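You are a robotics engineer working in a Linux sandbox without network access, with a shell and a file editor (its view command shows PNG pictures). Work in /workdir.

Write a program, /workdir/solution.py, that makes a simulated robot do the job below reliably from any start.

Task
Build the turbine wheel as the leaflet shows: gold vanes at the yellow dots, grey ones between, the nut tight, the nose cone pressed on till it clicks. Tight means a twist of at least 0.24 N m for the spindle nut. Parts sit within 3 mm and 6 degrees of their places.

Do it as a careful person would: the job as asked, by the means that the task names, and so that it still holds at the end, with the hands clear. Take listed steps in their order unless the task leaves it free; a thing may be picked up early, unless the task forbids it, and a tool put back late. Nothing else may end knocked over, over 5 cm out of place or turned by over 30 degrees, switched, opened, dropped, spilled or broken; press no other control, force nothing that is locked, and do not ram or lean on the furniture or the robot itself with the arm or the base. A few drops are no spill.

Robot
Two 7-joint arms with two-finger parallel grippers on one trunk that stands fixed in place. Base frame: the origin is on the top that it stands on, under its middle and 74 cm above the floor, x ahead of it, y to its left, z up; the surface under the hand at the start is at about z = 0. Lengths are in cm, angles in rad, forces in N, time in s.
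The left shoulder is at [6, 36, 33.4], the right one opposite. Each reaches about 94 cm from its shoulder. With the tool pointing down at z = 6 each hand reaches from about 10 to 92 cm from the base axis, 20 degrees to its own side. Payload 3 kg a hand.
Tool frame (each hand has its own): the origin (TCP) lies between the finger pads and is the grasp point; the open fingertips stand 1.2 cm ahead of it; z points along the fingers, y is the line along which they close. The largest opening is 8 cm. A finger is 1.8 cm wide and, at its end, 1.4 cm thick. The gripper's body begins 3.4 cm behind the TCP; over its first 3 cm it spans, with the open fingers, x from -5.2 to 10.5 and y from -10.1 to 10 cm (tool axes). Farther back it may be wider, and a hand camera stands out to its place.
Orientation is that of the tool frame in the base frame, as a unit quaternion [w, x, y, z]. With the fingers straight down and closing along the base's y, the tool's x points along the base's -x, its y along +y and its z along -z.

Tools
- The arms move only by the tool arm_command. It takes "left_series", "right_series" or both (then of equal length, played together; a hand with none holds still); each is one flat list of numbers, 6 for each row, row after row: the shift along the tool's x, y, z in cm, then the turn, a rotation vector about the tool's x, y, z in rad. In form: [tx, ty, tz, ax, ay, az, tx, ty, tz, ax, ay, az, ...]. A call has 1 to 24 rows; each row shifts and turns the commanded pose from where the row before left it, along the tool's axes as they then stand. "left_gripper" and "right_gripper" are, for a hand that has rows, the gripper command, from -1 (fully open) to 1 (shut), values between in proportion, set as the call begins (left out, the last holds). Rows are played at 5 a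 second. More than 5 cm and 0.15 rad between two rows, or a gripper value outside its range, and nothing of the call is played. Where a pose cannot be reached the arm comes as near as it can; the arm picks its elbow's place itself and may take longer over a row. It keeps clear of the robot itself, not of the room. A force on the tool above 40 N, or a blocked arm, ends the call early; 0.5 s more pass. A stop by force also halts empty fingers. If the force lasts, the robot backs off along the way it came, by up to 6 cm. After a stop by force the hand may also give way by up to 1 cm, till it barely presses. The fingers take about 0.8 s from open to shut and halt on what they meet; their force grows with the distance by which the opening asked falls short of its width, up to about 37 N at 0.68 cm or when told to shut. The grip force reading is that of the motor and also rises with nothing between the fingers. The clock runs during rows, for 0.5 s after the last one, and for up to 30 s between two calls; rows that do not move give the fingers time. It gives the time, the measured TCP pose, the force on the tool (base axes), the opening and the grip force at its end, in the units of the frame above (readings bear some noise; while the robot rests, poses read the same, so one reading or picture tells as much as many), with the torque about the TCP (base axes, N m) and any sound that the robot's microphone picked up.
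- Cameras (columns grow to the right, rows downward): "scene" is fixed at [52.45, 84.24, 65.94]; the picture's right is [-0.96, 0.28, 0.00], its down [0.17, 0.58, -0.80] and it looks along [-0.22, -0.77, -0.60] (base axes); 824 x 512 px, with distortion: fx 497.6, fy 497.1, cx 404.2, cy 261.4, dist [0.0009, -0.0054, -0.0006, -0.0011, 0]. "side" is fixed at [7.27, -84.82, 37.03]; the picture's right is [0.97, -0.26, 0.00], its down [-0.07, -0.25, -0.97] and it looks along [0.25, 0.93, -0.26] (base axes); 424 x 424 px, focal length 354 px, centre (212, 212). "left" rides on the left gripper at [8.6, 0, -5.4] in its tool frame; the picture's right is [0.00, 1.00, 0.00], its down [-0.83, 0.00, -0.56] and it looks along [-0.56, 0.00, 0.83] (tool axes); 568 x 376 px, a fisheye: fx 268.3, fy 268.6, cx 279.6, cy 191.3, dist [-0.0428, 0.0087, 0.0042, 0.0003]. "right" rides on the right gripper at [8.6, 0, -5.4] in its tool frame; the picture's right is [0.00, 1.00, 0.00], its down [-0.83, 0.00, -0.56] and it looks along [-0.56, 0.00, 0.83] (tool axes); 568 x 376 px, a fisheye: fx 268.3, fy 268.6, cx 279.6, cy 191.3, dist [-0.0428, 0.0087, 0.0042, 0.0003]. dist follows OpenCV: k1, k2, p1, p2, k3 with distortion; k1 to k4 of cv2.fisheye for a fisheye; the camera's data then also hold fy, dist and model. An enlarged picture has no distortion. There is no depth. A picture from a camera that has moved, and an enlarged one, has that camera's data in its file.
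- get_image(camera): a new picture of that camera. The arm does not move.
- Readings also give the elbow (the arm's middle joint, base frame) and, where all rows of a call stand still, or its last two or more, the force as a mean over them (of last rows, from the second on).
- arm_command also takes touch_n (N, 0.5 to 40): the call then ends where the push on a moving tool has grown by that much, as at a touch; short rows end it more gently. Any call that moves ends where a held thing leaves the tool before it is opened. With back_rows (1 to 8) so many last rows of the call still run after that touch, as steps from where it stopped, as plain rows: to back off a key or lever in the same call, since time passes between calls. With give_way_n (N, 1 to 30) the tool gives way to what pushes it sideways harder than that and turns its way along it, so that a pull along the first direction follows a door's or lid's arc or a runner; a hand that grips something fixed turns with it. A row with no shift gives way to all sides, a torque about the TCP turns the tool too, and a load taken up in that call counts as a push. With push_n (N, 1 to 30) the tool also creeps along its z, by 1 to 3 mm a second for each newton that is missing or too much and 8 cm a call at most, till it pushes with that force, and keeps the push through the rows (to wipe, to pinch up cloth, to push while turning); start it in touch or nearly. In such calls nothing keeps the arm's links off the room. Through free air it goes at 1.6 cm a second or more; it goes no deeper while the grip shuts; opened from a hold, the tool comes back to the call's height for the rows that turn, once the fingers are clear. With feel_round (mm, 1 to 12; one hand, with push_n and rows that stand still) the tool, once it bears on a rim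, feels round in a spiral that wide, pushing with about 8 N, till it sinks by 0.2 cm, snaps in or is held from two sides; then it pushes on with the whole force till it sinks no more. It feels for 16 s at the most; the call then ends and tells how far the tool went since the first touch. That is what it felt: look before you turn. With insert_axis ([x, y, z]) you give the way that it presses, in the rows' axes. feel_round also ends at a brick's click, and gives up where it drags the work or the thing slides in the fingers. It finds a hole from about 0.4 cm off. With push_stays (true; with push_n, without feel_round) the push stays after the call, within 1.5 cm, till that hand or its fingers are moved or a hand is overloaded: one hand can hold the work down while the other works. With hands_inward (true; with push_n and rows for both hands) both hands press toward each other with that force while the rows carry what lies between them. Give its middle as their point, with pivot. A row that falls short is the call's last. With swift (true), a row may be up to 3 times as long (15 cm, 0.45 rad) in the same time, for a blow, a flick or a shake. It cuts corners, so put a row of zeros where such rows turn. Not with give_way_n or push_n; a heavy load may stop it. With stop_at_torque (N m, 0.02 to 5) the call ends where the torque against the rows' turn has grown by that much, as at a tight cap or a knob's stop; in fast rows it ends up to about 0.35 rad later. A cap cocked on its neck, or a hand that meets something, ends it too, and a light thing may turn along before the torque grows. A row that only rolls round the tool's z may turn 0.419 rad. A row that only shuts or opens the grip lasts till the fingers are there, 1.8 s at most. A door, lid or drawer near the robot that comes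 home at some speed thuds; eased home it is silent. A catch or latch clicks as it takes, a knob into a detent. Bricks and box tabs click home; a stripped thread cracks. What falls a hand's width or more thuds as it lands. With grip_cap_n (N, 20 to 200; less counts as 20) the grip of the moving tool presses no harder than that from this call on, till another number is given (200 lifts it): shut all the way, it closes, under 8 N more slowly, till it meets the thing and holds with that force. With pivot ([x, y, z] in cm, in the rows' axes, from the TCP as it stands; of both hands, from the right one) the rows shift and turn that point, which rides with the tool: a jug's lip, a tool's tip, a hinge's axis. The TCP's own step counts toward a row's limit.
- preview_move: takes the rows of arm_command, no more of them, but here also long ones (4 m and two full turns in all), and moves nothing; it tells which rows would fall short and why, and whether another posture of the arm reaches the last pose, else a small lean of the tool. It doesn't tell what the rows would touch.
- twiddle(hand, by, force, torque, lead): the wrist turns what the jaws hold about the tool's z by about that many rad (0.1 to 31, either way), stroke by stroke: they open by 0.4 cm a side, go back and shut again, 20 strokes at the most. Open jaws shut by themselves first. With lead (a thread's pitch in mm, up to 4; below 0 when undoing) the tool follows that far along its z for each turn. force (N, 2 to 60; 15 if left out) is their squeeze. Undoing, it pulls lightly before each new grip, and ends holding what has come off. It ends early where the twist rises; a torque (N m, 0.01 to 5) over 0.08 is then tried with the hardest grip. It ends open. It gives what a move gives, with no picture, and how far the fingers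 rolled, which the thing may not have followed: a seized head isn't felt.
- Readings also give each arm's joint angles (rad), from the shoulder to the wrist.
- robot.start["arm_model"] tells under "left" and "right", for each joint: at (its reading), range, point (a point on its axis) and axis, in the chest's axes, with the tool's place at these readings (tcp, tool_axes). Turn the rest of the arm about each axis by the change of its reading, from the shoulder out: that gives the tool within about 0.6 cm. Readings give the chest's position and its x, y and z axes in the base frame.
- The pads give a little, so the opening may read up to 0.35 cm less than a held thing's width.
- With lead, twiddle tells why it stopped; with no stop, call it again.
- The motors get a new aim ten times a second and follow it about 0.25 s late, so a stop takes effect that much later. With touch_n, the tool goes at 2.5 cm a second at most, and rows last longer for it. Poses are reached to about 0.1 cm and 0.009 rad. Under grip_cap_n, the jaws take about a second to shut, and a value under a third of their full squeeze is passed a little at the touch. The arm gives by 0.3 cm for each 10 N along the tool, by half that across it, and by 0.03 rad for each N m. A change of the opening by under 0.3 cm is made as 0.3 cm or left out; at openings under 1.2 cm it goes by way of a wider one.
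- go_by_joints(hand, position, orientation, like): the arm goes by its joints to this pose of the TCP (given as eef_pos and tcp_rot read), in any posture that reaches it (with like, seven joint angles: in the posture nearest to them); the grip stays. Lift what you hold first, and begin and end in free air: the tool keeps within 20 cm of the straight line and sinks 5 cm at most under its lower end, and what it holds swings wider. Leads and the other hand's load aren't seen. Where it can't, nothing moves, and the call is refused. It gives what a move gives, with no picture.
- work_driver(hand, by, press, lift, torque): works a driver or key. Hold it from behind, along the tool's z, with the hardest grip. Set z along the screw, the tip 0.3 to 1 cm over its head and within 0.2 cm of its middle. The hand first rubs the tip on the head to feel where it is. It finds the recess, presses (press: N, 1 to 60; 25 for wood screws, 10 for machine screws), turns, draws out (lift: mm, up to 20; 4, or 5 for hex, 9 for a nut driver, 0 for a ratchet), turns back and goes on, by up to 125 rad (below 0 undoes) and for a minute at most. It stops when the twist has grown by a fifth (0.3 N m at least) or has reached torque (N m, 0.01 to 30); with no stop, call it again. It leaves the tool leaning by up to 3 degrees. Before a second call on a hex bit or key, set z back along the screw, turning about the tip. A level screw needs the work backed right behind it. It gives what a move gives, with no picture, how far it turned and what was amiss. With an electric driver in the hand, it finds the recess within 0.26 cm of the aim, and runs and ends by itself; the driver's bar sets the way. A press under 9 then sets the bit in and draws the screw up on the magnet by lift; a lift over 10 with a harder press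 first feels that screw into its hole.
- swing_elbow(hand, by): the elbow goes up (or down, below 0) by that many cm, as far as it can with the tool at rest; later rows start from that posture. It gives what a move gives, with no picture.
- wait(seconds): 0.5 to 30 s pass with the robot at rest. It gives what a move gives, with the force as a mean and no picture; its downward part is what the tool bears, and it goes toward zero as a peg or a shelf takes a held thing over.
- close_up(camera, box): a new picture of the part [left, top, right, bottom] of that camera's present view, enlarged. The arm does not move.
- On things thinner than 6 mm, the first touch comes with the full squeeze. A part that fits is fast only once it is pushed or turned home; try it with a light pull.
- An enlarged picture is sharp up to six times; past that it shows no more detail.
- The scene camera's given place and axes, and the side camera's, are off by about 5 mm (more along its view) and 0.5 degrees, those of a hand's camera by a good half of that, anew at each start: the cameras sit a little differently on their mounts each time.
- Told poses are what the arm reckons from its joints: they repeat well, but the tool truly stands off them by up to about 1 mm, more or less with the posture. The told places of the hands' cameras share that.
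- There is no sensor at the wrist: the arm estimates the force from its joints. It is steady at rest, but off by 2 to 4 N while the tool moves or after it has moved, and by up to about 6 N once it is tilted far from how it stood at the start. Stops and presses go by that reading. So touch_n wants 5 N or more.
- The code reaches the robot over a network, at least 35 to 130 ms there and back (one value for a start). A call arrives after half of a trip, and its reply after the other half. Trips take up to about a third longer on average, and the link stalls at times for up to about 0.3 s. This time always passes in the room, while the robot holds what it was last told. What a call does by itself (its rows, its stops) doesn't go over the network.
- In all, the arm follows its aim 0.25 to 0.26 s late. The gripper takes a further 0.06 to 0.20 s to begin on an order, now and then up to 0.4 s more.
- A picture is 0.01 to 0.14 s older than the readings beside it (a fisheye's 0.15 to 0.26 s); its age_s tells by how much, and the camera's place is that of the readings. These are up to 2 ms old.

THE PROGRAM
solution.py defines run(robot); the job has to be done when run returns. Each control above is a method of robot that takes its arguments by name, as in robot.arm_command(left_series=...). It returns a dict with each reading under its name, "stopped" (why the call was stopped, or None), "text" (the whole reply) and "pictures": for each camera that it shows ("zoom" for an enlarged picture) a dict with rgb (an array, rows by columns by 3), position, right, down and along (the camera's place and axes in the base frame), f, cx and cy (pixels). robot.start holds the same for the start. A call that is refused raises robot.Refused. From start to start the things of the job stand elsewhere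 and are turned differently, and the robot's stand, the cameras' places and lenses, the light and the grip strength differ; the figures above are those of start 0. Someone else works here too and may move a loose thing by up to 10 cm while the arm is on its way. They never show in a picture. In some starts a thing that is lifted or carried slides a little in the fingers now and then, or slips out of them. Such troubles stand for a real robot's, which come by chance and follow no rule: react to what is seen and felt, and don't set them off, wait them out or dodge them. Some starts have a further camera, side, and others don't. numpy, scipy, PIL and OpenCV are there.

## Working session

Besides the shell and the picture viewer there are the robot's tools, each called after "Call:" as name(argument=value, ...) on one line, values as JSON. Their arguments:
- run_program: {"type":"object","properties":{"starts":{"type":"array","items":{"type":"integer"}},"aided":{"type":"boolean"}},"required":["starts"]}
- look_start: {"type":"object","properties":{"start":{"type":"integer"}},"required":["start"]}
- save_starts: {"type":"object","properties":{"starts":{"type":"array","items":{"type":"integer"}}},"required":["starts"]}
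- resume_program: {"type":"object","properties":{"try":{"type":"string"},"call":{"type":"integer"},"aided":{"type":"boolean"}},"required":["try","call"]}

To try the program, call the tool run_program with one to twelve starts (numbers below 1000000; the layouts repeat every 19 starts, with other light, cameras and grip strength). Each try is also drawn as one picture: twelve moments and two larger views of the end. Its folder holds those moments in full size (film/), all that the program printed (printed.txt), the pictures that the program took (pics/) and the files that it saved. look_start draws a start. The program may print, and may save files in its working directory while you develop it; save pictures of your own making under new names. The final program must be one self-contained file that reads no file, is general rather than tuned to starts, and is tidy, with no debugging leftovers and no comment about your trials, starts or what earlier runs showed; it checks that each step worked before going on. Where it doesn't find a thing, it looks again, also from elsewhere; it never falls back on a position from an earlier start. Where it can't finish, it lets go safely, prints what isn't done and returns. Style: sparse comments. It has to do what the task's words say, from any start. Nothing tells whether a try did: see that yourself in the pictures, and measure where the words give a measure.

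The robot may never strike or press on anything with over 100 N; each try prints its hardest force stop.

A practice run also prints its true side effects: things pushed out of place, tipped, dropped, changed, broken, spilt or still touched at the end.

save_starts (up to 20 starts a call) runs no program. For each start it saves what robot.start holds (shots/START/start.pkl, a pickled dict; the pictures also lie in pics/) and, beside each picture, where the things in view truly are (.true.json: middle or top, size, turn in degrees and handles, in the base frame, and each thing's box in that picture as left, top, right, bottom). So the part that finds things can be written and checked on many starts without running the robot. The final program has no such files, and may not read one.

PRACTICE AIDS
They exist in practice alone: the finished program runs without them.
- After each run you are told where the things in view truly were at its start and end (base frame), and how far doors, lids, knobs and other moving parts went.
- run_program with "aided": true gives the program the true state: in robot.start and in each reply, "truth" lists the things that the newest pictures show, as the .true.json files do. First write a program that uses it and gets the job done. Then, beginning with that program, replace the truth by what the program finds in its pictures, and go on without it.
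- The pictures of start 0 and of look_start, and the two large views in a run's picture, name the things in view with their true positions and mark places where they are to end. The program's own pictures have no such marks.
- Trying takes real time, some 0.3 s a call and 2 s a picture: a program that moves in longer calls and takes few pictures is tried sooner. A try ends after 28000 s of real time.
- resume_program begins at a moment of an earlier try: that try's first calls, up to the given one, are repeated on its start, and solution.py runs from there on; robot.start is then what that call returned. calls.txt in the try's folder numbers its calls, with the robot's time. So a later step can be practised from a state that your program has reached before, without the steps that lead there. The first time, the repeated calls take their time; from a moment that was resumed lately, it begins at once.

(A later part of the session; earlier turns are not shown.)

Call:
run_program(starts=[57,54,55,56,58,59,60,61,64,49,53,51])

```text
start 57: the program ran to its end; ended at 1995 s after 1041 calls; force stops 0; side effects: none; picture: runs/039_start57/film.png
truly, at the start (base frame, cm): brass sleeve middle [45.7, 44.4, 0.8], turned -49.0 degrees; turbine disc middle [47.7, 18.6, 2.1], turned 90.0 degrees; gold turbine vane middle [23.7, 4.4, 1.1], turned 67.0 degrees; grey turbine vane middle [24.1, 18.2, 1.1], turned 117.0 degrees; gold turbine vane middle [30.2, 15.6, 1.1], turned 81.0 degrees; grey turbine vane middle [36.1, 14.3, 1.1], turned 101.0 degrees; gold turbine vane middle [35.0, 28.6, 1.1], turned 54.0 degrees; grey turbine vane middle [11.5, 15.5, 1.1], turned 126.0 degrees; gold turbine vane middle [18.1, -10.5, 1.1], turned -117.0 degrees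; grey turbine vane middle [25.9, -5.8, 1.1], turned -109.0 degrees; gold turbine vane middle [47.4, -5.1, 1.1], turned -127.0 degrees; grey turbine vane middle [33.4, -13.5, 1.1], turned -56.0 degrees; gold turbine vane middle [30.4, -24.6, 1.1], turned -128.0 degrees; grey turbine vane middle [37.2, -29.1, 1.1], turned -86.0 degrees; cover plate middle [47.4, -20.4, 1.0], turned -8.0 degrees; thick washer middle [13.0, -18.9, 0.5], turned -145.0 degrees
truly, at the end (base frame, cm): brass sleeve middle [37.5, 0.0, 4.8], turned -116.0 degrees; turbine disc middle [37.5, 0.0, 7.7], turned 151.0 degrees; gold turbine vane middle [56.9, -16.8, 2.7], turned 73.0 degrees; grey turbine vane middle [24.1, 18.2, 1.1], turned 117.0 degrees; gold turbine vane middle [37.7, -6.9, 6.9], turned -89.0 degrees; grey turbine vane middle [36.1, 14.3, 1.1], turned 101.0 degrees; gold turbine vane middle [43.4, 3.5, 6.9], turned 31.0 degrees; grey turbine vane middle [11.5, 15.5, 1.1], turned 126.0 degrees; gold turbine vane middle [37.4, 6.9, 6.9], turned 91.0 degrees; grey turbine vane middle [48.0, 22.0, 1.1], turned 30.0 degrees; gold turbine vane middle [43.5, -3.3, 6.8], turned -29.0 degrees; grey turbine vane middle [52.1, 34.0, 1.1], turned 0.0 degrees; gold turbine vane middle [31.7, -3.6, 6.8], turned -149.0 degrees; grey turbine vane middle [37.2, -29.1, 1.1], turned -86.0 degrees; cover plate middle [47.4, -20.4, 1.0], turned -8.0 degrees; thick washer middle [13.0, -18.9, 0.5], turned -145.0 degrees
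Trying again: the gold vane slipped out of the fingers.
Trying again: the gold vane needs another grip.
Trying again: the gold vane needs another grip.
Trying again: stopped (left hand): the held thing left the tool; the commanded pose is now the measured one.
Trying again: the gold vane slipped out of the fingers.
Trying again: a gold vane is nowhere to be seen.
Trying again: the gold vane is not in its seat.
Trying again: a gold vane is nowhere to be seen.
Trying again: the gold vane is not in its seat.
Trying again: a gold vane is nowhere to be seen.
Trying again: the gold vane is not in its seat.
Trying again: a gold vane is nowhere to be seen.
Trying again: the gold vane is not in its seat.
Trying again: a gold vane is nowhere to be seen.
Trying again: the gold vane is not in its seat.
Trying again: a gold vane is nowhere to be seen.
Trying again: the gold vane is not in its seat.
Trying again: a gold vane is nowhere to be seen.
Trying again: the gold vane is not in its seat.
Trying again: a gold vane is nowhere to be seen.
Not finished: the gold vane is not in its seat. Not done: gold vane, grey vane, cover plate, washer, nut, nose cone

start 54: the program ran to its end; ended at 2287 s after 1312 calls; force stops 0; side effects: none; picture: runs/039_start54/film.png
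truly, at the start (base frame, cm): brass sleeve middle [7.4, 14.4, 0.8], turned -102.0 degrees; turbine disc middle [49.1, -6.9, 2.1], turned -12.0 degrees; gold turbine vane middle [26.3, 3.9, 1.1], turned 105.0 degrees; grey turbine vane middle [31.7, 2.4, 1.1], turned 92.0 degrees; gold turbine vane middle [42.8, 20.2, 1.1], turned 66.0 degrees; grey turbine vane middle [38.0, 1.8, 1.1], turned -42.0 degrees; gold turbine vane middle [48.9, 7.0, 1.1], turned 84.0 degrees; grey turbine vane middle [13.3, 5.4, 1.1], turned 117.0 degrees; gold turbine vane middle [44.2, -26.8, 1.1], turned -174.0 degrees; grey turbine vane middle [24.2, -24.4, 1.1], turned -59.0 degrees; gold turbine vane middle [50.2, -20.3, 1.1], turned -82.0 degrees; grey turbine vane middle [31.0, -35.9, 1.1], turned -95.0 degrees; gold turbine vane middle [21.2, -33.8, 1.1], turned -108.0 degrees; grey turbine vane middle [33.0, -26.1, 1.1], turned -110.0 degrees; cover plate middle [20.1, -8.4, 1.0], turned 19.0 degrees; thick washer middle [47.2, -37.6, 0.5], turned -134.0 degrees
truly, at the end (base frame, cm): turbine disc middle [37.5, -10.0, 7.7], turned -29.0 degrees; gold turbine vane middle [31.5, -6.6, 6.9], turned 151.0 degrees; grey turbine vane middle [40.9, -4.0, 6.9], turned 61.0 degrees; gold turbine vane middle [31.6, -13.5, 6.9], turned -149.0 degrees; grey turbine vane middle [44.4, -9.9, 6.9], turned 1.0 degrees; gold turbine vane middle [37.4, -3.1, 6.9], turned 91.0 degrees; grey turbine vane middle [30.6, -10.1, 6.8], turned -179.0 degrees; gold turbine vane middle [43.5, -13.3, 6.9], turned -30.0 degrees; grey turbine vane middle [41.0, -15.9, 6.9], turned -59.0 degrees; gold turbine vane middle [43.4, -6.5, 6.9], turned 31.0 degrees; grey turbine vane middle [40.6, -17.8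, 2.7], turned 85.0 degrees; gold turbine vane middle [37.6, -16.8, 6.9], turned -89.0 degrees; grey turbine vane middle [34.0, -4.1, 6.9], turned 121.0 degrees; cover plate middle [20.1, -8.4, 1.0], turned 19.0 degrees; thick washer middle [47.2, -37.6, 0.5], turned -134.0 degrees; spindle nut middle [34.2, -45.2, 0.7], turned -178.0 degrees
Trying again: something is in the way of the gold vane.
Trying again: the sleeve was missed by the fingers.
Trying again: the robot finds no way for the right arm.
Trying again: the robot finds no way for the right arm.
Trying again: no free way for the right arm.
Trying again: the gold vane was missed by the fingers.
Trying again: the grey vane is not in its seat.
Trying again: the grey vane is not where it was.
Trying again: a grey vane is nowhere to be seen.
Trying again: the grey vane is not in its seat.
Trying again: a grey vane is nowhere to be seen.
Trying again: the grey vane is not in its seat.
Trying again: a grey vane is nowhere to be seen.
Trying again: the grey vane is not in its seat.
Trying again: a grey vane is nowhere to be seen.
Trying again: the grey vane is not in its seat.
Trying again: a grey vane is nowhere to be seen.
Trying again: the grey vane is not in its seat.
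Trying again: a grey vane is nowhere to be seen.
Trying again: the grey vane is not in its seat.
Trying again: a grey vane is nowhere to be seen.
Trying again: the grey vane is not in its seat.
Trying again: a grey vane is nowhere to be seen.
Not finished: the grey vane is not in its seat. Not done: grey vane, cover plate, washer, nut, nose cone

start 55: the program ran to its end; ended at 1119 s after 728 calls; force stops 0; side effects: none; picture: runs/039_start55/film.png
truly, at the start (base frame, cm): brass sleeve middle [11.1, 24.4, 0.8], turned 64.0 degrees; turbine disc middle [48.5, 22.9, 2.1], turned 65.0 degrees; gold turbine vane middle [23.7, 11.2, 1.1], turned 148.0 degrees; grey turbine vane middle [32.3, 16.0, 1.1], turned 83.0 degrees; gold turbine vane middle [31.4, 25.2, 1.1], turned -172.0 degrees; grey turbine vane middle [44.1, 10.2, 1.1], turned 116.0 degrees; gold turbine vane middle [37.4, 25.5, 1.1], turned 88.0 degrees; grey turbine vane middle [18.4, 24.2, 1.1], turned 95.0 degrees; gold turbine vane middle [20.3, -13.8, 1.1], turned -95.0 degrees; grey turbine vane middle [28.5, -7.6, 1.1], turned -52.0 degrees; gold turbine vane middle [33.7, -16.7, 1.1], turned -55.0 degrees; grey turbine vane middle [30.3, -25.8, 1.1], turned -62.0 degrees; gold turbine vane middle [16.0, -23.7, 1.1], turned -125.0 degrees; grey turbine vane middle [39.5, -28.0, 1.1], turned -116.0 degrees; cover plate middle [48.8, -11.0, 1.0], turned -22.0 degrees; thick washer middle [12.4, -15.2, 0.5], turned 51.0 degrees
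truly, at the end (base frame, cm): brass sleeve middle [37.6, 0.0, 4.8], turned 61.0 degrees; turbine disc middle [37.5, 0.0, 7.6], turned 88.0 degrees; gold turbine vane middle [43.3, -3.6, 6.9], turned -32.0 degrees; grey turbine vane middle [30.7, 0.2, 6.9], turned 178.0 degrees; gold turbine vane middle [31.7, 3.6, 6.9], turned 148.0 degrees; grey turbine vane middle [41.1, 5.8, 6.9], turned 58.0 degrees; gold turbine vane middle [43.5, 3.2, 6.9], turned 28.0 degrees; grey turbine vane middle [34.3, 6.0, 6.9], turned 119.0 degrees; gold turbine vane middle [37.7, 6.8, 6.9], turned 88.0 degrees; grey turbine vane middle [44.4, -0.2, 6.9], turned -2.0 degrees; gold turbine vane middle [31.5, -3.3, 6.9], turned -152.0 degrees; grey turbine vane middle [40.8, -6.0, 6.9], turned -62.0 degrees; gold turbine vane middle [37.3, -6.8, 6.9], turned -92.0 degrees; grey turbine vane middle [33.9, -5.8, 6.9], turned -122.0 degrees; cover plate middle [37.6, -0.1, 9.0], turned -86.0 degrees; thick washer middle [37.5, 0.1, 10.4], turned 91.0 degrees
Trying again: the sleeve is out of reach.
Trying again: the sleeve is out of reach.
Trying again: the nose cone caught on the way in.
Trying again: the nose cone caught on the way in.
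The turbine wheel is built.

start 56: the program ran to its end; ended at 1299 s after 868 calls; force stops 0; side effects: none; picture: runs/039_start56/film.png
truly, at the start (base frame, cm): brass sleeve middle [16.8, 7.2, 0.8], turned 163.0 degrees; turbine disc middle [53.2, 30.2, 2.1], turned 32.0 degrees; gold turbine vane middle [26.8, 6.6, 1.1], turned 54.0 degrees; grey turbine vane middle [31.0, 14.7, 1.1], turned -51.0 degrees; gold turbine vane middle [18.3, 21.1, 1.1], turned 75.0 degrees; grey turbine vane middle [45.2, 8.6, 1.1], turned 97.0 degrees; gold turbine vane middle [49.1, 16.1, 1.1], turned 67.0 degrees; grey turbine vane middle [38.0, 15.8, 1.1], turned 68.0 degrees; gold turbine vane middle [25.8, -6.8, 1.1], turned -79.0 degrees; grey turbine vane middle [29.3, -14.6, 1.1], turned -93.0 degrees; gold turbine vane middle [49.3, -7.9, 1.1], turned -107.0 degrees; grey turbine vane middle [17.6, -22.1, 1.1], turned -109.0 degrees; gold turbine vane middle [31.6, -22.2, 1.1], turned -67.0 degrees; grey turbine vane middle [45.3, -16.3, 1.1], turned -105.0 degrees; cover plate middle [57.1, -30.9, 1.0], turned 12.0 degrees; thick washer middle [26.3, -37.6, 0.5], turned 22.0 degrees
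truly, at the end (base frame, cm): brass sleeve middle [37.5, 0.0, 4.8], turned 133.0 degrees; turbine disc middle [37.5, 0.0, 7.6], turned -92.0 degrees; gold turbine vane middle [43.3, -3.7, 6.9], turned -32.0 degrees; grey turbine vane middle [33.8, -5.8, 6.9], turned -122.0 degrees; gold turbine vane middle [31.4, -3.2, 6.9], turned -152.0 degrees; grey turbine vane middle [41.1, 5.8, 6.9], turned 58.0 degrees; gold turbine vane middle [37.2, -6.8, 6.9], turned -92.0 degrees; grey turbine vane middle [44.3, -0.3, 6.9], turned -2.0 degrees; gold turbine vane middle [43.5, 3.2, 6.9], turned 28.0 degrees; grey turbine vane middle [30.7, 0.3, 6.9], turned 178.0 degrees; gold turbine vane middle [31.7, 3.7, 6.9], turned 148.0 degrees; grey turbine vane middle [34.3, 6.1, 6.9], turned 117.0 degrees; gold turbine vane middle [37.8, 6.8, 6.9], turned 88.0 degrees; grey turbine vane middle [40.7, -6.1, 6.9], turned -62.0 degrees; cover plate middle [37.5, 0.0, 9.0], turned 66.0 degrees; thick washer middle [37.6, 0.0, 10.4], turned 81.0 degrees
Trying again: stopped (right hand): the held thing left the tool; the commanded pose is now the measured one.
Trying again: the gold vane slipped out of the fingers.
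Trying again: the gold vane slipped out of the fingers.
Trying again: the grey vane slipped out of the fingers.
Trying again: the washer caught on the way in.
Trying again: the nut caught on the way in.
Trying again: the nut caught on the way in.
Trying again: the nose cone caught on the way in.
The turbine wheel is built.

start 58: the program ran to its end; ended at 1082 s after 672 calls; force stops 0; side effects: none; picture: runs/039_start58/film.png
truly, at the start (base frame, cm): brass sleeve middle [22.4, 7.9, 0.8], turned -9.0 degrees; turbine disc middle [48.9, 16.4, 2.1], turned -81.0 degrees; gold turbine vane middle [19.3, 15.8, 1.1], turned 61.0 degrees; grey turbine vane middle [28.6, 10.3, 1.1], turned 121.0 degrees; gold turbine vane middle [31.1, 27.0, 1.1], turned 98.0 degrees; grey turbine vane middle [37.6, 14.5, 1.1], turned -31.0 degrees; gold turbine vane middle [37.1, 26.6, 1.1], turned -82.0 degrees; grey turbine vane middle [20.3, 28.1, 1.1], turned 124.0 degrees; gold turbine vane middle [31.8, -12.7, 1.1], turned -104.0 degrees; grey turbine vane middle [21.3, -3.5, 1.1], turned -119.0 degrees; gold turbine vane middle [37.2, -12.6, 1.1], turned -77.0 degrees; grey turbine vane middle [22.4, -13.2, 1.1], turned -84.0 degrees; gold turbine vane middle [14.4, -13.7, 1.1], turned -94.0 degrees; grey turbine vane middle [39.4, -21.5, 1.1], turned -97.0 degrees; cover plate middle [49.2, -16.5, 1.0], turned 10.0 degrees; thick washer middle [17.8, -21.4, 0.5], turned -20.0 degrees
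truly, at the end (base frame, cm): brass sleeve middle [37.5, 0.0, 4.8], turned -15.0 degrees; turbine disc middle [37.5, 0.0, 7.6], turned 89.0 degrees; gold turbine vane middle [31.6, 3.5, 6.9], turned 149.0 degrees; grey turbine vane middle [34.1, 6.0, 6.9], turned 119.0 degrees; gold turbine vane middle [43.5, 3.3, 6.9], turned 29.0 degrees; grey turbine vane middle [41.0, 5.8, 6.9], turned 59.0 degrees; gold turbine vane middle [43.3, -3.5, 6.9], turned -31.0 degrees; grey turbine vane middle [33.9, -5.9, 6.9], turned -121.0 degrees; gold turbine vane middle [37.6, 6.8, 6.9], turned 89.0 degrees; grey turbine vane middle [30.7, 0.1, 6.9], turned 179.0 degrees; gold turbine vane middle [37.3, -6.8, 6.9], turned -91.0 degrees; grey turbine vane middle [44.3, -0.1, 6.9], turned -1.0 degrees; gold turbine vane middle [31.5, -3.3, 6.9], turned -151.0 degrees; grey turbine vane middle [40.8, -6.0, 6.9], turned -61.0 degrees; cover plate middle [37.5, -0.1, 9.0], turned 36.0 degrees; thick washer middle [37.5, 0.0, 10.4], turned 33.0 degrees
Trying again: stopped (left hand): the held thing left the tool; the commanded pose is now the measured one.
Trying again: the gold vane slipped out of the fingers.
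Trying again: stopped (left hand): the held thing left the tool; the commanded pose is now the measured one.
Trying again: the grey vane slipped out of the fingers.
Trying again: the grey vane is not in its seat.
Trying again: the grey vane needs another grip.
The turbine wheel is built.

start 59: the program ran to its end; ended at 982 s after 625 calls; force stops 0; side effects: none; picture: runs/039_start59/film.png
truly, at the start (base frame, cm): brass sleeve middle [29.3, 34.9, 0.8], turned 125.0 degrees; turbine disc middle [48.8, 30.4, 2.1], turned 6.0 degrees; gold turbine vane middle [21.5, 4.0, 1.1], turned 111.0 degrees; grey turbine vane middle [31.1, 9.7, 1.1], turned 79.0 degrees; gold turbine vane middle [19.8, 12.4, 1.1], turned 114.0 degrees; grey turbine vane middle [39.9, 6.3, 1.1], turned 86.0 degrees; gold turbine vane middle [46.9, 12.5, 1.1], turned 75.0 degrees; grey turbine vane middle [19.8, 19.4, 1.1], turned 26.0 degrees; gold turbine vane middle [32.2, -23.2, 1.1], turned -72.0 degrees; grey turbine vane middle [13.3, -11.3, 1.1], turned -73.0 degrees; gold turbine vane middle [28.8, -13.9, 1.1], turned -77.0 degrees; grey turbine vane middle [39.5, -22.9, 1.1], turned -68.0 degrees; gold turbine vane middle [25.9, -31.2, 1.1], turned 7.0 degrees; grey turbine vane middle [38.2, -31.7, 1.1], turned -79.0 degrees; cover plate middle [49.3, -15.6, 1.0], turned 96.0 degrees; thick washer middle [22.8, -14.4, 0.5], turned -99.0 degrees
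truly, at the end (base frame, cm): brass sleeve middle [37.5, -5.0, 4.8], turned 67.0 degrees; turbine disc middle [37.5, -5.0, 7.6], turned -31.0 degrees; gold turbine vane middle [31.5, -8.3, 6.9], turned -151.0 degrees; grey turbine vane middle [44.3, -5.1, 6.9], turned -1.0 degrees; gold turbine vane middle [37.4, -11.8, 6.9], turned -91.0 degrees; grey turbine vane middle [40.8, -11.0, 6.9], turned -61.0 degrees; gold turbine vane middle [43.5, -1.7, 6.9], turned 29.0 degrees; grey turbine vane middle [34.0, -10.8, 6.9], turned -121.0 degrees; gold turbine vane middle [31.7, -1.5, 6.9], turned 149.0 degrees; grey turbine vane middle [34.2, 1.0, 6.9], turned 119.0 degrees; gold turbine vane middle [43.4, -8.5, 6.9], turned -31.0 degrees; grey turbine vane middle [41.0, 0.8, 6.9], turned 59.0 degrees; gold turbine vane middle [37.6, 1.8, 6.9], turned 89.0 degrees; grey turbine vane middle [30.7, -4.9, 6.9], turned 179.0 degrees; cover plate middle [37.6, -5.0, 9.0], turned 98.0 degrees; thick washer middle [37.5, -5.0, 10.4], turned -94.0 degrees
The turbine wheel is built.

start 60: the program ran to its end; ended at 1034 s after 663 calls; force stops 0; side effects: none; picture: runs/039_start60/film.png
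truly, at the start (base frame, cm): brass sleeve middle [55.8, 30.4, 0.8], turned 151.0 degrees; turbine disc middle [48.8, 18.0, 2.1], turned -106.0 degrees; gold turbine vane middle [21.9, 5.0, 1.1], turned 54.0 degrees; grey turbine vane middle [29.5, 8.7, 1.1], turned 85.0 degrees; gold turbine vane middle [31.8, 25.9, 1.1], turned 80.0 degrees; grey turbine vane middle [35.5, 13.8, 1.1], turned -72.0 degrees; gold turbine vane middle [38.0, 27.5, 1.1], turned 92.0 degrees; grey turbine vane middle [25.8, 21.3, 1.1], turned 106.0 degrees; gold turbine vane middle [31.6, -14.0, 1.1], turned -75.0 degrees; grey turbine vane middle [16.3, -11.9, 1.1], turned -109.0 degrees; gold turbine vane middle [37.1, -13.6, 1.1], turned -83.0 degrees; grey turbine vane middle [32.2, -23.2, 1.1], turned -85.0 degrees; gold turbine vane middle [22.8, -21.3, 1.1], turned 85.0 degrees; grey turbine vane middle [38.3, -22.6, 1.1], turned -100.0 degrees; cover plate middle [49.9, -11.2, 1.0], turned -9.0 degrees; thick washer middle [26.4, -33.7, 0.5], turned 42.0 degrees
truly, at the end (base frame, cm): brass sleeve middle [37.6, 0.0, 4.8], turned 120.0 degrees; turbine disc middle [37.5, 0.0, 7.6], turned -31.0 degrees; gold turbine vane middle [43.3, -3.5, 6.9], turned -31.0 degrees; grey turbine vane middle [44.3, -0.1, 6.9], turned -1.0 degrees; gold turbine vane middle [43.4, 3.3, 6.9], turned 29.0 degrees; grey turbine vane middle [40.9, 5.9, 6.9], turned 59.0 degrees; gold turbine vane middle [37.4, -6.8, 6.9], turned -91.0 degrees; grey turbine vane middle [30.6, 0.1, 6.9], turned 179.0 degrees; gold turbine vane middle [31.5, -3.3, 6.9], turned -150.0 degrees; grey turbine vane middle [40.8, -5.9, 6.9], turned -61.0 degrees; gold turbine vane middle [31.6, 3.5, 6.9], turned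 149.0 degrees; grey turbine vane middle [34.1, 6.0, 6.9], turned 119.0 degrees; gold turbine vane middle [37.6, 6.8, 6.9], turned 89.0 degrees; grey turbine vane middle [33.9, -5.9, 6.9], turned -121.0 degrees; cover plate middle [37.5, -0.1, 9.0], turned -11.0 degrees; thick washer middle [37.5, 0.0, 10.4], turned 73.0 degrees
Trying again: the grey vane is not where it was.
Trying again: the grey vane slipped out of the fingers.
The turbine wheel is built.

start 61: the program ran to its end; ended at 1326 s after 858 calls; force stops 0; side effects: none; picture: runs/039_start61/film.png
truly, at the start (base frame, cm): brass sleeve middle [23.8, 55.5, 0.8], turned 79.0 degrees; turbine disc middle [49.6, 39.5, 2.1], turned 0.0 degrees; gold turbine vane middle [28.6, 18.7, 1.1], turned 111.0 degrees; grey turbine vane middle [18.8, 20.2, 1.1], turned -160.0 degrees; gold turbine vane middle [30.6, 35.9, 1.1], turned 108.0 degrees; grey turbine vane middle [47.0, 27.2, 1.1], turned 104.0 degrees; gold turbine vane middle [39.3, 25.6, 1.1], turned -66.0 degrees; grey turbine vane middle [38.7, 41.2, 1.1], turned 122.0 degrees; gold turbine vane middle [23.9, 2.0, 1.1], turned -76.0 degrees; grey turbine vane middle [19.1, -5.5, 1.1], turned -82.0 degrees; gold turbine vane middle [34.5, -6.8, 1.1], turned -15.0 degrees; grey turbine vane middle [31.9, -14.3, 1.1], turned -89.0 degrees; gold turbine vane middle [12.5, -9.8, 1.1], turned -115.0 degrees; grey turbine vane middle [23.8, -16.5, 1.1], turned -92.0 degrees; cover plate middle [49.1, 5.3, 1.0], turned -167.0 degrees; thick washer middle [46.2, -14.1, 0.5], turned -11.0 degrees
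truly, at the end (base frame, cm): brass sleeve middle [37.5, 10.0, 4.8], turned -168.0 degrees; turbine disc middle [37.5, 10.0, 7.6], turned -32.0 degrees; gold turbine vane middle [31.4, 6.7, 6.9], turned -151.0 degrees; grey turbine vane middle [33.9, 4.1, 6.9], turned -121.0 degrees; gold turbine vane middle [31.7, 13.6, 6.9], turned 148.0 degrees; grey turbine vane middle [44.3, 9.8, 6.9], turned -2.0 degrees; gold turbine vane middle [37.3, 3.2, 6.9], turned -91.0 degrees; grey turbine vane middle [34.3, 16.0, 6.9], turned 118.0 degrees; gold turbine vane middle [43.5, 13.2, 6.9], turned 28.0 degrees; grey turbine vane middle [40.7, 4.0, 6.9], turned -62.0 degrees; gold turbine vane middle [43.3, 6.4, 6.9], turned -31.0 degrees; grey turbine vane middle [41.1, 15.8, 6.9], turned 58.0 degrees; gold turbine vane middle [37.7, 16.8, 6.9], turned 88.0 degrees; grey turbine vane middle [30.6, 10.2, 6.9], turned 178.0 degrees; cover plate middle [37.5, 10.0, 9.0], turned -134.0 degrees; thick washer middle [37.5, 10.0, 10.4], turned 11.0 degrees
Trying again: the gold vane slipped out of the fingers.
Trying again: stopped (right hand): the held thing left the tool; the commanded pose is now the measured one.
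Trying again: the gold vane slipped out of the fingers.
Trying again: stopped (left hand): the held thing left the tool; the commanded pose is now the measured one.
Trying again: the grey vane slipped out of the fingers.
Trying again: stopped (left hand): the held thing left the tool; the commanded pose is now the measured one.
Trying again: the nut slipped out of the fingers.
The turbine wheel is built.

start 64: the program ran to its end; ended at 1394 s after 865 calls; force stops 0; side effects: none; picture: runs/039_start64/film.png
truly, at the start (base frame, cm): brass sleeve middle [8.5, 11.2, 0.8], turned 64.0 degrees; turbine disc middle [46.8, 32.9, 2.1], turned 13.0 degrees; gold turbine vane middle [11.6, 18.8, 1.1], turned 96.0 degrees; grey turbine vane middle [16.1, 12.7, 1.1], turned 89.0 degrees; gold turbine vane middle [19.6, 26.8, 1.1], turned 74.0 degrees; grey turbine vane middle [23.7, 13.0, 1.1], turned 60.0 degrees; gold turbine vane middle [30.8, 24.0, 1.1], turned 74.0 degrees; grey turbine vane middle [3.4, 22.9, 1.1], turned 132.0 degrees; gold turbine vane middle [21.9, -11.0, 1.1], turned -76.0 degrees; grey turbine vane middle [10.6, -15.1, 1.1], turned -73.0 degrees; gold turbine vane middle [39.5, -16.4, 1.1], turned -71.0 degrees; grey turbine vane middle [21.1, -24.9, 1.1], turned -89.0 degrees; gold turbine vane middle [4.4, -13.0, 1.1], turned -71.0 degrees; grey turbine vane middle [32.1, -13.6, 1.1], turned -55.0 degrees; cover plate middle [12.1, -1.2, 1.0], turned 170.0 degrees; thick washer middle [23.6, -42.2, 0.5], turned 122.0 degrees
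truly, at the end (base frame, cm): brass sleeve middle [27.5, 0.0, 4.8], turned -10.0 degrees; turbine disc middle [27.5, 0.0, 7.6], turned 31.0 degrees; gold turbine vane middle [21.6, 3.3, 6.9], turned 151.0 degrees; grey turbine vane middle [30.9, 6.0, 6.9], turned 61.0 degrees; gold turbine vane middle [27.6, -6.8, 6.9], turned -89.0 degrees; grey turbine vane middle [34.3, 0.1, 6.9], turned 1.0 degrees; gold turbine vane middle [33.4, 3.5, 6.9], turned 31.0 degrees; grey turbine vane middle [24.0, 5.9, 6.9], turned 121.0 degrees; gold turbine vane middle [33.5, -3.4, 6.9], turned -30.0 degrees; grey turbine vane middle [24.2, -5.9, 6.9], turned -119.0 degrees; gold turbine vane middle [21.7, -3.5, 6.9], turned -149.0 degrees; grey turbine vane middle [20.7, -0.1, 6.9], turned -179.0 degrees; gold turbine vane middle [27.4, 6.8, 6.9], turned 91.0 degrees; grey turbine vane middle [31.0, -5.9, 6.9], turned -59.0 degrees; cover plate middle [27.4, 0.0, 9.0], turned 173.0 degrees; thick washer middle [27.5, 0.0, 10.4], turned 115.0 degrees
Trying again: the grey vane does not line up.
Trying again: the grey vane does not line up.
The turbine wheel is built.

start 49: the program ran to its end; ended at 1458 s after 904 calls; force stops 0; side effects: none; picture: runs/039_start49/film.png
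truly, at the start (base frame, cm): brass sleeve middle [13.5, 60.5, 0.8], turned -127.0 degrees; turbine disc middle [51.0, 57.0, 2.1], turned -130.0 degrees; gold turbine vane middle [18.5, 40.7, 1.1], turned 110.0 degrees; grey turbine vane middle [38.9, 33.9, 1.1], turned 117.0 degrees; gold turbine vane middle [25.1, 52.6, 1.1], turned -126.0 degrees; grey turbine vane middle [22.8, 29.6, 1.1], turned 75.0 degrees; gold turbine vane middle [41.3, 42.5, 1.1], turned 104.0 degrees; grey turbine vane middle [10.3, 46.6, 1.1], turned 130.0 degrees; gold turbine vane middle [26.7, 15.1, 1.1], turned -115.0 degrees; grey turbine vane middle [21.4, 6.6, 1.1], turned -86.0 degrees; gold turbine vane middle [42.8, 9.9, 1.1], turned -70.0 degrees; grey turbine vane middle [27.5, -3.3, 1.1], turned -101.0 degrees; gold turbine vane middle [16.2, -1.5, 1.1], turned -129.0 degrees; grey turbine vane middle [34.6, 4.1, 1.1], turned -109.0 degrees; cover plate middle [48.0, -6.4, 1.0], turned 36.0 degrees; thick washer middle [9.1, -6.5, 0.5], turned 86.0 degrees
truly, at the end (base frame, cm): brass sleeve middle [32.5, 25.0, 4.8], turned 89.0 degrees; turbine disc middle [32.5, 25.0, 7.6], turned -90.0 degrees; gold turbine vane middle [32.5, 18.2, 6.9], turned -90.0 degrees; grey turbine vane middle [35.9, 30.9, 6.9], turned 60.0 degrees; gold turbine vane middle [26.6, 28.4, 6.9], turned 150.0 degrees; grey turbine vane middle [29.1, 19.1, 6.9], turned -120.0 degrees; gold turbine vane middle [38.4, 28.4, 6.9], turned 30.0 degrees; grey turbine vane middle [25.7, 25.0, 6.9], turned -180.0 degrees; gold turbine vane middle [38.4, 21.6, 6.9], turned -30.0 degrees; grey turbine vane middle [39.3, 25.0, 6.9], turned 0.0 degrees; gold turbine vane middle [26.6, 21.6, 6.9], turned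 -150.0 degrees; grey turbine vane middle [29.1, 30.9, 6.9], turned 120.0 degrees; gold turbine vane middle [32.5, 31.8, 6.9], turned 90.0 degrees; grey turbine vane middle [35.9, 19.1, 6.9], turned -60.0 degrees; cover plate middle [32.5, 25.0, 9.0], turned 65.0 degrees; thick washer middle [32.5, 25.0, 10.4], turned 108.0 degrees
Trying again: the grey vane was missed by the fingers.
The turbine wheel is built.

start 53: the program ran to its end; ended at 1621 s after 1043 calls; force stops 0; side effects: none; picture: runs/039_start53/film.png
truly, at the start (base frame, cm): brass sleeve middle [8.5, 59.3, 0.8], turned -27.0 degrees; turbine disc middle [43.7, 51.2, 2.1], turned 6.0 degrees; gold turbine vane middle [19.3, 34.8, 1.1], turned 104.0 degrees; grey turbine vane middle [26.8, 38.8, 1.1], turned 101.0 degrees; gold turbine vane middle [27.6, 49.5, 1.1], turned 86.0 degrees; grey turbine vane middle [34.7, 36.7, 1.1], turned 106.0 degrees; gold turbine vane middle [33.0, 48.4, 1.1], turned 114.0 degrees; grey turbine vane middle [11.5, 46.0, 1.1], turned 100.0 degrees; gold turbine vane middle [18.5, 16.6, 1.1], turned -81.0 degrees; grey turbine vane middle [10.1, 14.2, 1.1], turned -60.0 degrees; gold turbine vane middle [26.7, 6.9, 1.1], turned -58.0 degrees; grey turbine vane middle [15.5, 4.2, 1.1], turned -90.0 degrees; gold turbine vane middle [7.5, 5.2, 1.1], turned -76.0 degrees; grey turbine vane middle [25.0, -3.2, 1.1], turned -117.0 degrees; cover plate middle [43.0, 5.3, 1.0], turned 154.0 degrees; thick washer middle [39.6, -13.6, 0.5], turned -160.0 degrees
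truly, at the end (base frame, cm): brass sleeve middle [32.5, 25.0, 4.8], turned 111.0 degrees; turbine disc middle [32.5, 25.0, 7.6], turned -30.0 degrees; gold turbine vane middle [38.4, 28.5, 6.9], turned 30.0 degrees; grey turbine vane middle [29.1, 19.1, 6.9], turned -120.0 degrees; gold turbine vane middle [26.5, 28.4, 6.9], turned 150.0 degrees; grey turbine vane middle [35.9, 19.1, 6.9], turned -60.0 degrees; gold turbine vane middle [26.6, 21.6, 6.9], turned -150.0 degrees; grey turbine vane middle [29.0, 30.9, 6.9], turned 120.0 degrees; gold turbine vane middle [32.5, 18.2, 6.9], turned -90.0 degrees; grey turbine vane middle [35.9, 31.0, 6.9], turned 60.0 degrees; gold turbine vane middle [38.4, 21.6, 6.9], turned -30.0 degrees; grey turbine vane middle [25.7, 25.0, 6.9], turned -180.0 degrees; gold turbine vane middle [32.5, 31.9, 6.9], turned 90.0 degrees; grey turbine vane middle [39.3, 25.0, 6.9], turned 0.0 degrees; cover plate middle [32.4, 25.1, 9.0], turned -178.0 degrees; thick washer middle [32.5, 25.1, 10.4], turned 119.0 degrees
Trying again: the gold vane is not where it was.
Trying again: the gold vane slipped out of the fingers.
Trying again: the gold vane was missed by the fingers.
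Trying again: the gold vane slipped out of the fingers.
Trying again: the grey vane slipped out of the fingers.
Trying again: the washer caught on the way in.
Trying again: the washer caught on the way in.
Trying again: the washer slipped out of the fingers.
Trying again: the washer is out of reach.
The turbine wheel is built.

start 51: the program ran to its end; ended at 1345 s after 866 calls; force stops 0; side effects: none; picture: runs/039_start51/film.png
truly, at the start (base frame, cm): brass sleeve middle [39.7, 12.7, 0.8], turned -29.0 degrees; turbine disc middle [52.7, 37.5, 2.1], turned 115.0 degrees; gold turbine vane middle [10.9, 17.9, 1.1], turned 115.0 degrees; grey turbine vane middle [24.9, 15.9, 1.1], turned 112.0 degrees; gold turbine vane middle [25.0, 27.5, 1.1], turned 76.0 degrees; grey turbine vane middle [36.6, 23.3, 1.1], turned 80.0 degrees; gold turbine vane middle [31.9, 31.5, 1.1], turned 111.0 degrees; grey turbine vane middle [19.8, 34.6, 1.1], turned 92.0 degrees; gold turbine vane middle [15.0, -3.9, 1.1], turned -179.0 degrees; grey turbine vane middle [22.3, -11.0, 1.1], turned -55.0 degrees; gold turbine vane middle [39.3, -7.7, 1.1], turned -127.0 degrees; grey turbine vane middle [24.8, -24.7, 1.1], turned -87.0 degrees; gold turbine vane middle [14.4, -15.8, 1.1], turned 179.0 degrees; grey turbine vane middle [30.9, -19.3, 1.1], turned -112.0 degrees; cover plate middle [44.7, -32.6, 1.0], turned -98.0 degrees; thick washer middle [21.7, 2.4, 0.5], turned 38.0 degrees
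truly, at the end (base frame, cm): brass sleeve middle [32.5, 5.0, 4.8], turned -30.0 degrees; turbine disc middle [32.5, 5.0, 7.6], turned 30.0 degrees; gold turbine vane middle [26.6, 8.4, 6.9], turned 150.0 degrees; grey turbine vane middle [25.6, 5.0, 6.9], turned 180.0 degrees; gold turbine vane middle [32.5, 11.9, 6.9], turned 90.0 degrees; grey turbine vane middle [35.9, 10.9, 6.9], turned 60.0 degrees; gold turbine vane middle [32.5, -1.8, 6.9], turned -90.0 degrees; grey turbine vane middle [29.1, 10.9, 6.9], turned 120.0 degrees; gold turbine vane middle [38.4, 8.4, 6.9], turned 30.0 degrees; grey turbine vane middle [39.4, 5.0, 6.9], turned 0.0 degrees; gold turbine vane middle [38.4, 1.6, 6.9], turned -30.0 degrees; grey turbine vane middle [29.0, -1.0, 6.9], turned -120.0 degrees; gold turbine vane middle [26.6, 1.6, 6.9], turned -150.0 degrees; grey turbine vane middle [35.9, -1.0, 6.9], turned -60.0 degrees; cover plate middle [32.5, 4.9, 9.0], turned -99.0 degrees; thick washer middle [32.5, 5.0, 10.4], turned 32.0 degrees
Trying again: the gold vane slipped out of the fingers.
Trying again: stopped (right hand): the held thing left the tool; the commanded pose is now the measured one.
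Trying again: the gold vane slipped out of the fingers.
Trying again: stopped (left hand): the held thing left the tool; the commanded pose is now the measured one.
Trying again: the gold vane slipped out of the fingers.
Trying again: the grey vane slipped out of the fingers.
Trying again: no free way for the right arm.
The turbine wheel is built.
```

```bash
cd /workdir; python3 dev/rep.py 039 | grep -v "nowhere\|slipped out\|HEARD a snap\|ASTRAY \[\]" | cut -c1-130 | grep -v "^     [0-9]\{4\}:the g... vane is not in its seat" | head -90
```

```text
039_start49 t=1458 cpu=109 shifts=11 refused=1 twists [0.24, 0.06, 0.19, -0.01]
     246:the grey vane was missed by the fingers
     1443:press_cone HEARD snap F[-1.4 -6.1 17.8]
039_start51 t=1345 cpu=94 shifts=9 refused=3 twists [0.24, 0.28, 0.32, 0.02]
     161:take STOP stopped in row 6 (right hand): the held
     499:fit_in STOP stopped (right hand): the held thing le
     499:stopped (right hand): the held thing left the tool; the com
     639:fit_in STOP stopped (left hand): the held thing lef
     639:stopped (left hand): the held thing left the tool; the comm
     913:take STOP stopped in row 6 (right hand): the held
     1291:no free way for the right arm
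     1335:press_cone HEARD snap F[-2.1 -3.1 15. ]
039_start53 t=1621 cpu=128 shifts=13 refused=0 twists [0.34, 0.29, 0.19, 0.01]
     124:the gold vane is not where it was
     165:take STOP stopped in row 5 (right hand): the held
     681:the gold vane was missed by the fingers
     830:take STOP stopped in row 6 (right hand): the held
     1087:take STOP stopped in row 6 (left hand): the held 
     1230:the washer caught on the way in
     1246:the washer caught on the way in
     1274:take STOP stopped in row 4 (right hand): the held
     1278:the washer is out of reach
     1612:press_cone HEARD snap F[-3.  -4.7 16.7]
039_start54 t=2287 cpu=501 shifts=8 refused=13 twists []
     178:something is in the way of the gold vane
     210:the sleeve was missed by the fingers
     236:the robot finds no way for the right arm
     245:the robot finds no way for the right arm
     250:no free way for the right arm
     377:the gold vane was missed by the fingers
     738:the grey vane is not in its seat
     841:the grey vane is not where it was
039_start55 t=1119 cpu=68 shifts=6 refused=0 twists [0.17, 0.2, 0.32, 0.01]
     150:the sleeve is out of reach
     159:the sleeve is out of reach
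     1043:the nose cone caught on the way in
     1054:the nose cone caught on the way in
     1109:press_cone HEARD snap F[-1.1 -6.3 18.4]
039_start56 t=1299 cpu=89 shifts=9 refused=3 twists [0.29, 0.27, 0.37, 0.0]
     85:set_aside STOP stopped (right hand): the held thing le
     85:stopped (right hand): the held thing left the tool; the com
     139:take STOP stopped in row 6 (right hand): the held
     635:take STOP stopped in row 4 (left hand): the held 
     944:the washer caught on the way in
     987:the nut caught on the way in
     1004:the nut caught on the way in
     1266:the nose cone caught on the way in
     1289:press_cone HEARD snap F[-0.8 -3.6 17. ]
039_start57 t=1994 cpu=542 shifts=6 refused=0 twists []
     96:take STOP stopped in row 6 (right hand): the held
     150:the gold vane needs another grip
     444:the gold vane needs another grip
     470:set_aside STOP stopped (left hand): the held thing lef
     470:stopped (left hand): the held thing left the tool; the comm
     692:the gold vane is not in its seat
     918:the gold vane is not in its seat
039_start58 t=1082 cpu=92 shifts=3 refused=0 twists [0.25, 0.28, 0.26, 0.03]
     366:fit_in STOP stopped (left hand): the held thing lef
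     366:stopped (left hand): the held thing left the tool; the comm
     518:fit_in STOP stopped (left hand): the held thing lef
     518:stopped (left hand): the held thing left the tool; the comm
     539:the grey vane is not in its seat
     577:the grey vane needs another grip
     1072:press_cone HEARD snap F[-3.5  0.2 16. ]
039_start59 t=982 cpu=52 shifts=2 refused=0 twists [0.21, 0.28, 0.35, 0.01]
     972:press_cone HEARD snap F[-6.  -1.5 17.6]
039_start60 t=1034 cpu=65 shifts=3 refused=0 twists [0.51, 0.47, 0.46, 0.0]
     116:the grey vane is not where it was
     634:take STOP stopped in row 6 (right hand): the held
     1024:press_cone HEARD snap F[ 0.1  3.4 15.9]
039_start61 t=1326 cpu=99 shifts=10 refused=6 twists [0.29, 0.34, 0.32, -0.01]
     115:take STOP stopped in row 4 (left hand): the held 
     252:set_aside STOP stopped (right hand): the held thing le
     252:stopped (right hand): the held thing left the tool; the com
     877:fit_in STOP stopped (left hand): the held thing lef
     877:stopped (left hand): the held thing left the tool; the comm
     1056:fit_in STOP stopped (left hand): the held thing lef
     1056:stopped (left hand): the held thing left the tool; the comm
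     1317:press_cone HEARD snap F[-3.1  4.7 18.6]
039_start64 t=1394 cpu=87 shifts=11 refused=3 twists [0.26, 0.27, 0.27, -0.01]
     958:the grey vane does not line up
     961:the grey vane does not line up
     1384:press_cone HEARD snap F[-1.4 -1.9 14.7]
```

```bash
cd /workdir && awk '/t=4[3-9][0-9] /{p=1} /t=5[0-9][0-9] /{exit} p' runs/039_start57/trace.txt | cut -c1-150 | tail -42; echo; awk '/t=71[0-9] /{p=1} /t=76[0-9] /{exit} p' runs/039_start54/trace.txt | cut -c1-150
```

```text
  t=446 l arm_com {'left_gripper': -0.7121392455319853} -> [21.41 82.35 45.79] F[ 1.4 -1.4 -1.4] M-0.06 o=6.8 g=0.1  
  go left cost 0.79 q [ 1.065  1.104 -0.014  1.116  0.016  0.422 -0.   ] park [0]
  t=449 r go_by_j {} -> [ 21.33 -82.4   45.77] F[ 1.9  0.  -1.7] M-0.03 o=6.88 g=0.0  
  t=454 l go_by_j {} -> [62.52 48.47 71.16] F[ 2.3  0.8 -2.9] M0.12 o=6.8 g=0.0  
  t=456 l go_by_j {} -> [70.28 -2.57 58.16] F[0.4 2.1 0.3] M-0.19 o=6.8 g=0.2  
  t=457 l go_by_j {} -> [ 49.95 -39.13  31.06] F[1.8 3.6 0.7] M-0.49 o=6.8 g=0.0  
  t=458 l go_by_j {} -> [ 47.98 -38.11   9.7 ] F[-0.1  0.6  1.7] M-0.16 o=6.8 g=0.0  
  t=460 l wait {'seconds': 0.5} -> [ 48.01 -38.09   9.7 ] F[-0.3  0.6  1.4] M-0.12 o=6.8 g=0.1  
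 view 41 f=634 tool-aim [-0.014  0.001 -0.017  0.005  0.001  0.001]
   locate grey vane score 0.86 off [-0.059 -0.006 -0.079  0.015  0.003 -0.002]
  t=461 l arm_com {} -> [ 48.08 -38.31   9.76] F[-0.2  1.6  0.1] M-0.33 o=6.8 g=0.1  
  t=462 l arm_com {} -> [ 48.03 -38.28   5.7 ] F[-1.   0.4  1.3] M0.01 o=6.8 g=0.0  
  t=464 l arm_com {'touch_n': 8} -> [ 48.02 -38.22   1.65] F[1.8 0.1 1.5] M-0.06 o=6.8 g=0.1  
  t=466 l arm_com {'left_gripper': 1.0} -> [ 48.02 -38.24   1.69] F[1.7 0.2 1.5] M-0.08 o=5.44 g=26.3  
  t=468 l arm_com {} -> [ 48.05 -38.27   9.65] F[-0.6  0.2 -1.1] M-0.26 o=5.44 g=26.5  
== set_aside ['left'] cpu 42
  go left cost 0.86 q [ 0.334  0.416  0.022  2.217 -0.137  1.401 -0.075] park [0]
  t=470 l go_by_j {} -> [ 55.96 -21.51  15.66] F[4.7 3.  1.1] M-0.24 o=0.0 g=19.5 STOP stopped (left hand): the held thing left the tool; the commande
!! SETBACK stopped (left hand): the held thing left the tool; the commanded pose is now the measured one
!! SETBACK the gold vane slipped out of the fingers
  go left cost 0.38 q [ 0.9    0.277  0.009  1.694 -0.194  0.825 -2.65 ] park [0]
  t=474 l go_by_j {} -> [ 50.77 -18.54  37.79] F[ 0.   0.2 -1.8] M-0.04 o=0.0 g=20.7  
  t=475 l wait {'seconds': 0.5} -> [ 50.79 -18.53  37.82] F[-0.1  0.2 -1.4] M-0.05 o=0.0 g=20.8  
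 view 42 f=460 tool-aim [ 0.024  0.004 -0.017  0.002  0.001 -0.001]
   detect 42 [('cover plate', 47.5, -20.4), ('grey vane', 37.3, -29.1)]
== make_room [] cpu 44
## state 475.0
== fetch ['gold vane'] cpu 45
== take [('gold vane', 'right', array([29.928, 15.481]), 0.0, 5.5)] cpu 46
  t=479 r arm_com {'right_gripper': -0.7} -> [ 21.37 -82.38  45.74] F[ 1.5 -0.1 -1.2] M-0.06 o=6.88 g=0.0  
  go right cost 0.72 q [ 1.114  0.438  0.021  2.154 -0.017  0.55  -1.825] park [0]
  t=482 l go_by_j {} -> [58.16 53.24 41.7 ] F[ 3.8 -1.4 -1. ] M-0.01 o=0.0 g=20.1  
  t=485 l go_by_j {} -> [ 6.65 74.8  38.33] F[ 1.8 -1.3 -0.8] M-0.08 o=0.0 g=20.9  
  t=486 l go_by_j {} -> [21.43 82.34 45.79] F[-0.4 -1.3 -3.2] M-0.19 o=0.0 g=20.3  
  t=490 r go_by_j {} -> [ 62.01 -39.37  28.9 ] F[ 0.8  0.3 -0.7] M-0.02 o=6.88 g=0.0  
  t=494 r go_by_j {} -> [29.98 15.43  9.37] F[ 0.9 -0.7  0.7] M0.04 o=6.88 g=0.0  
  t=495 r wait {'seconds': 0.5} -> [29.97 15.43  9.38] F[ 0.8 -0.6  0.6] M0.05 o=6.88 g=0.1  
 view 43 f=854 tool-aim [ 0.05   0.043  0.02   0.001 -0.    -0.001]
   locate grey vane score 0.87 off [ 0.142 -0.151 -0.027  0.001 -0.     0.004]
  t=496 r arm_com {} -> [30.15 15.59  9.38] F[ 0.1 -0.4  0.6] M0.02 o=6.88 g=0.0  
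  t=497 r arm_com {} -> [30.11 15.58  5.42] F[ 1.  -0.5  0.4] M-0.07 o=6.88 g=0.0  
  t=499 r arm_com {'touch_n': 8} -> [30.12 15.58  1.32] F[ 1.  -0.4  0.3] M0.08 o=6.88 g=0.1  

  t=711 l go_by_j {} -> [ 32.47 -32.06  20.97] F[-0.8  1.3 -0.7] M-0.08 o=2.54 g=33.9  
  t=713 l go_by_j {} -> [ 42.34 -18.42  12.15] F[ 0.   0.5 -1.6] M-0.14 o=2.54 g=33.9  
  t=714 l wait {'seconds': 0.5} -> [ 42.34 -18.42  12.15] F[-0.1  0.7 -1.6] M-0.14 o=2.54 g=34.3  
 view 61 f=736 tool-aim [ 0.023  0.016 -0.05   0.002 -0.001 -0.002]
   fit grey vane score 0.70 off [-0.069 -0.018  0.022 -0.004  0.004 -0.007]
   locate grey vane score 0.80 off [ 0.132  0.011  0.682 -0.006 -0.533  0.009]
   fit disc score 0.45 off [-0.023  0.106  0.004 -0.003  0.004  0.022]
  t=717 l arm_com {} -> [ 42.49 -18.46  12.54] F[-1.   1.4 -1.8] M-0.16 o=2.54 g=33.9  
  t=718 l wait {'seconds': 0.5} -> [ 42.48 -18.47  12.61] F[-0.9  1.5 -1.7] M-0.17 o=2.54 g=33.9  
 view 62 f=594 tool-aim [ 0.003 -0.02  -0.042 -0.001 -0.001  0.001]
   fit grey vane score 0.58 off [-0.102  0.033 -0.033 -0.01  -0.003  0.014]
   locate grey vane score 0.74 off [-0.903 -0.006  0.174  0.002  0.012 -0.004]
   fit disc score 0.70 off [-0.004  0.091 -0.008 -0.005  0.002  0.022]
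  t=719 l arm_com {} -> [ 42.91 -19.13  12.36] F[-0.8  1.8 -1.4] M-0.05 o=2.54 g=34.0  
  t=720 l wait {'seconds': 0.5} -> [ 42.9  -19.13  12.37] F[-1.   1.8 -1.5] M-0.06 o=2.54 g=34.6  
 view 63 f=589 tool-aim [-0.079  0.009  0.05  -0.002  0.001 -0.004]
   fit grey vane score 0.70 off [-0.02   0.035  0.001  0.001 -0.     0.023]
   locate grey vane score 0.74 off [ 0.737 -0.021  0.002  0.002 -0.    -0.013]
   fit disc score 0.66 off [-0.018  0.096 -0.01  -0.005  0.002  0.021]
  t=721 l arm_com {} -> [ 42.79 -19.29  12.36] F[-0.7  1.8 -1.4] M-0.17 o=2.54 g=34.4  
  t=727 l arm_com {'touch_n': 8} -> [ 42.94 -19.32   5.66] F[ 0.4 -0.3  0.2] M-0.05 o=2.54 g=34.5  
  t=728 l arm_com {'left_gripper': 0.16249999999999998} -> [ 42.94 -19.32   5.65] F[0.1 0.9 0.5] M-0.03 o=3.37 g=0.0  
== leave_vane ['left'] cpu 72
  t=729 l arm_com {} -> [ 43.52 -20.46   5.75] F[-0.4 -0.2 -0.1] M-0.19 o=3.37 g=0.1  
  t=730 l arm_com {} -> [ 43.57 -20.45  12.48] F[-0.9  0.7 -1.5] M-0.26 o=3.37 g=0.2  
  t=732 l arm_com {'left_gripper': -1.0} -> [ 43.58 -20.45  12.48] F[-0.9  0.4 -1.4] M-0.26 o=7.99 g=0.1  
  t=733 l wait {'seconds': 0.5} -> [ 43.58 -20.45  12.48] F[-0.7  0.4 -1.3] M-0.25 o=7.99 g=0.0  
 view 64 f=850 tool-aim [-0.002 -0.068 -0.124 -0.001  0.001 -0.002]
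== inspect [] cpu 73
   fit disc score 0.79 off [-0.054  0.075 -0.001 -0.004  0.001  0.022]
   locate grey vane score 0.35 off [ 0.     0.056 -0.167 -0.008  0.023  0.038]
== seat_view ['grey vane'] cpu 73
  go left cost 0.23 q [ 0.913  0.74   0.043  1.227  0.029  1.47  -2.95 ] park [5]
  t=735 l go_by_j {} -> [ 45.35 -20.    21.69] F[-0.2  1.2  0.5] M-0.19 o=7.99 g=0.1  
  t=736 l wait {'seconds': 0.5} -> [ 45.32 -20.02  21.68] F[-0.2  1.5  0.4] M-0.18 o=7.99 g=0.1  
 view 65 f=546 tool-aim [ 0.016 -0.027  0.006 -0.003  0.002 -0.005]
   fit disc score 0.76 off [-0.089  0.058 -0.007 -0.002  0.     0.022]
   locate grey vane score 0.22 off [-0.01   0.014  0.013 -0.009 -0.015  0.011]
== seat_view ['grey vane'] cpu 73
  go left cost 0.51 q [ 0.76   0.762  0.411  1.25  -0.352  1.485 -3.3  ] park [5]
  t=737 l go_by_j {} -> [ 42.3  -21.74  21.71] F[-0.1  1.1 -0.9] M-0.07 o=7.99 g=0.0  
  t=738 l wait {'seconds': 0.5} -> [ 42.3  -21.74  21.72] F[ 0.2  1.  -0.8] M-0.07 o=7.99 g=0.1  
 view 66 f=545 tool-aim [-0.023 -0.044 -0.024 -0.003  0.001 -0.001]
   fit disc score 0.74 off [-0.045  0.068 -0.016 -0.003 -0.001  0.019]
   locate grey vane score 0.21 off [0.012 0.006 0.035 0.006 0.015 0.022]
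## ASTRAY []
!! SETBACK the grey vane is not in its seat
  go left cost 0.37 q [ 0.996 -0.148 -0.029  2.244  0.041  0.668 -3.25 ] park [5]
```

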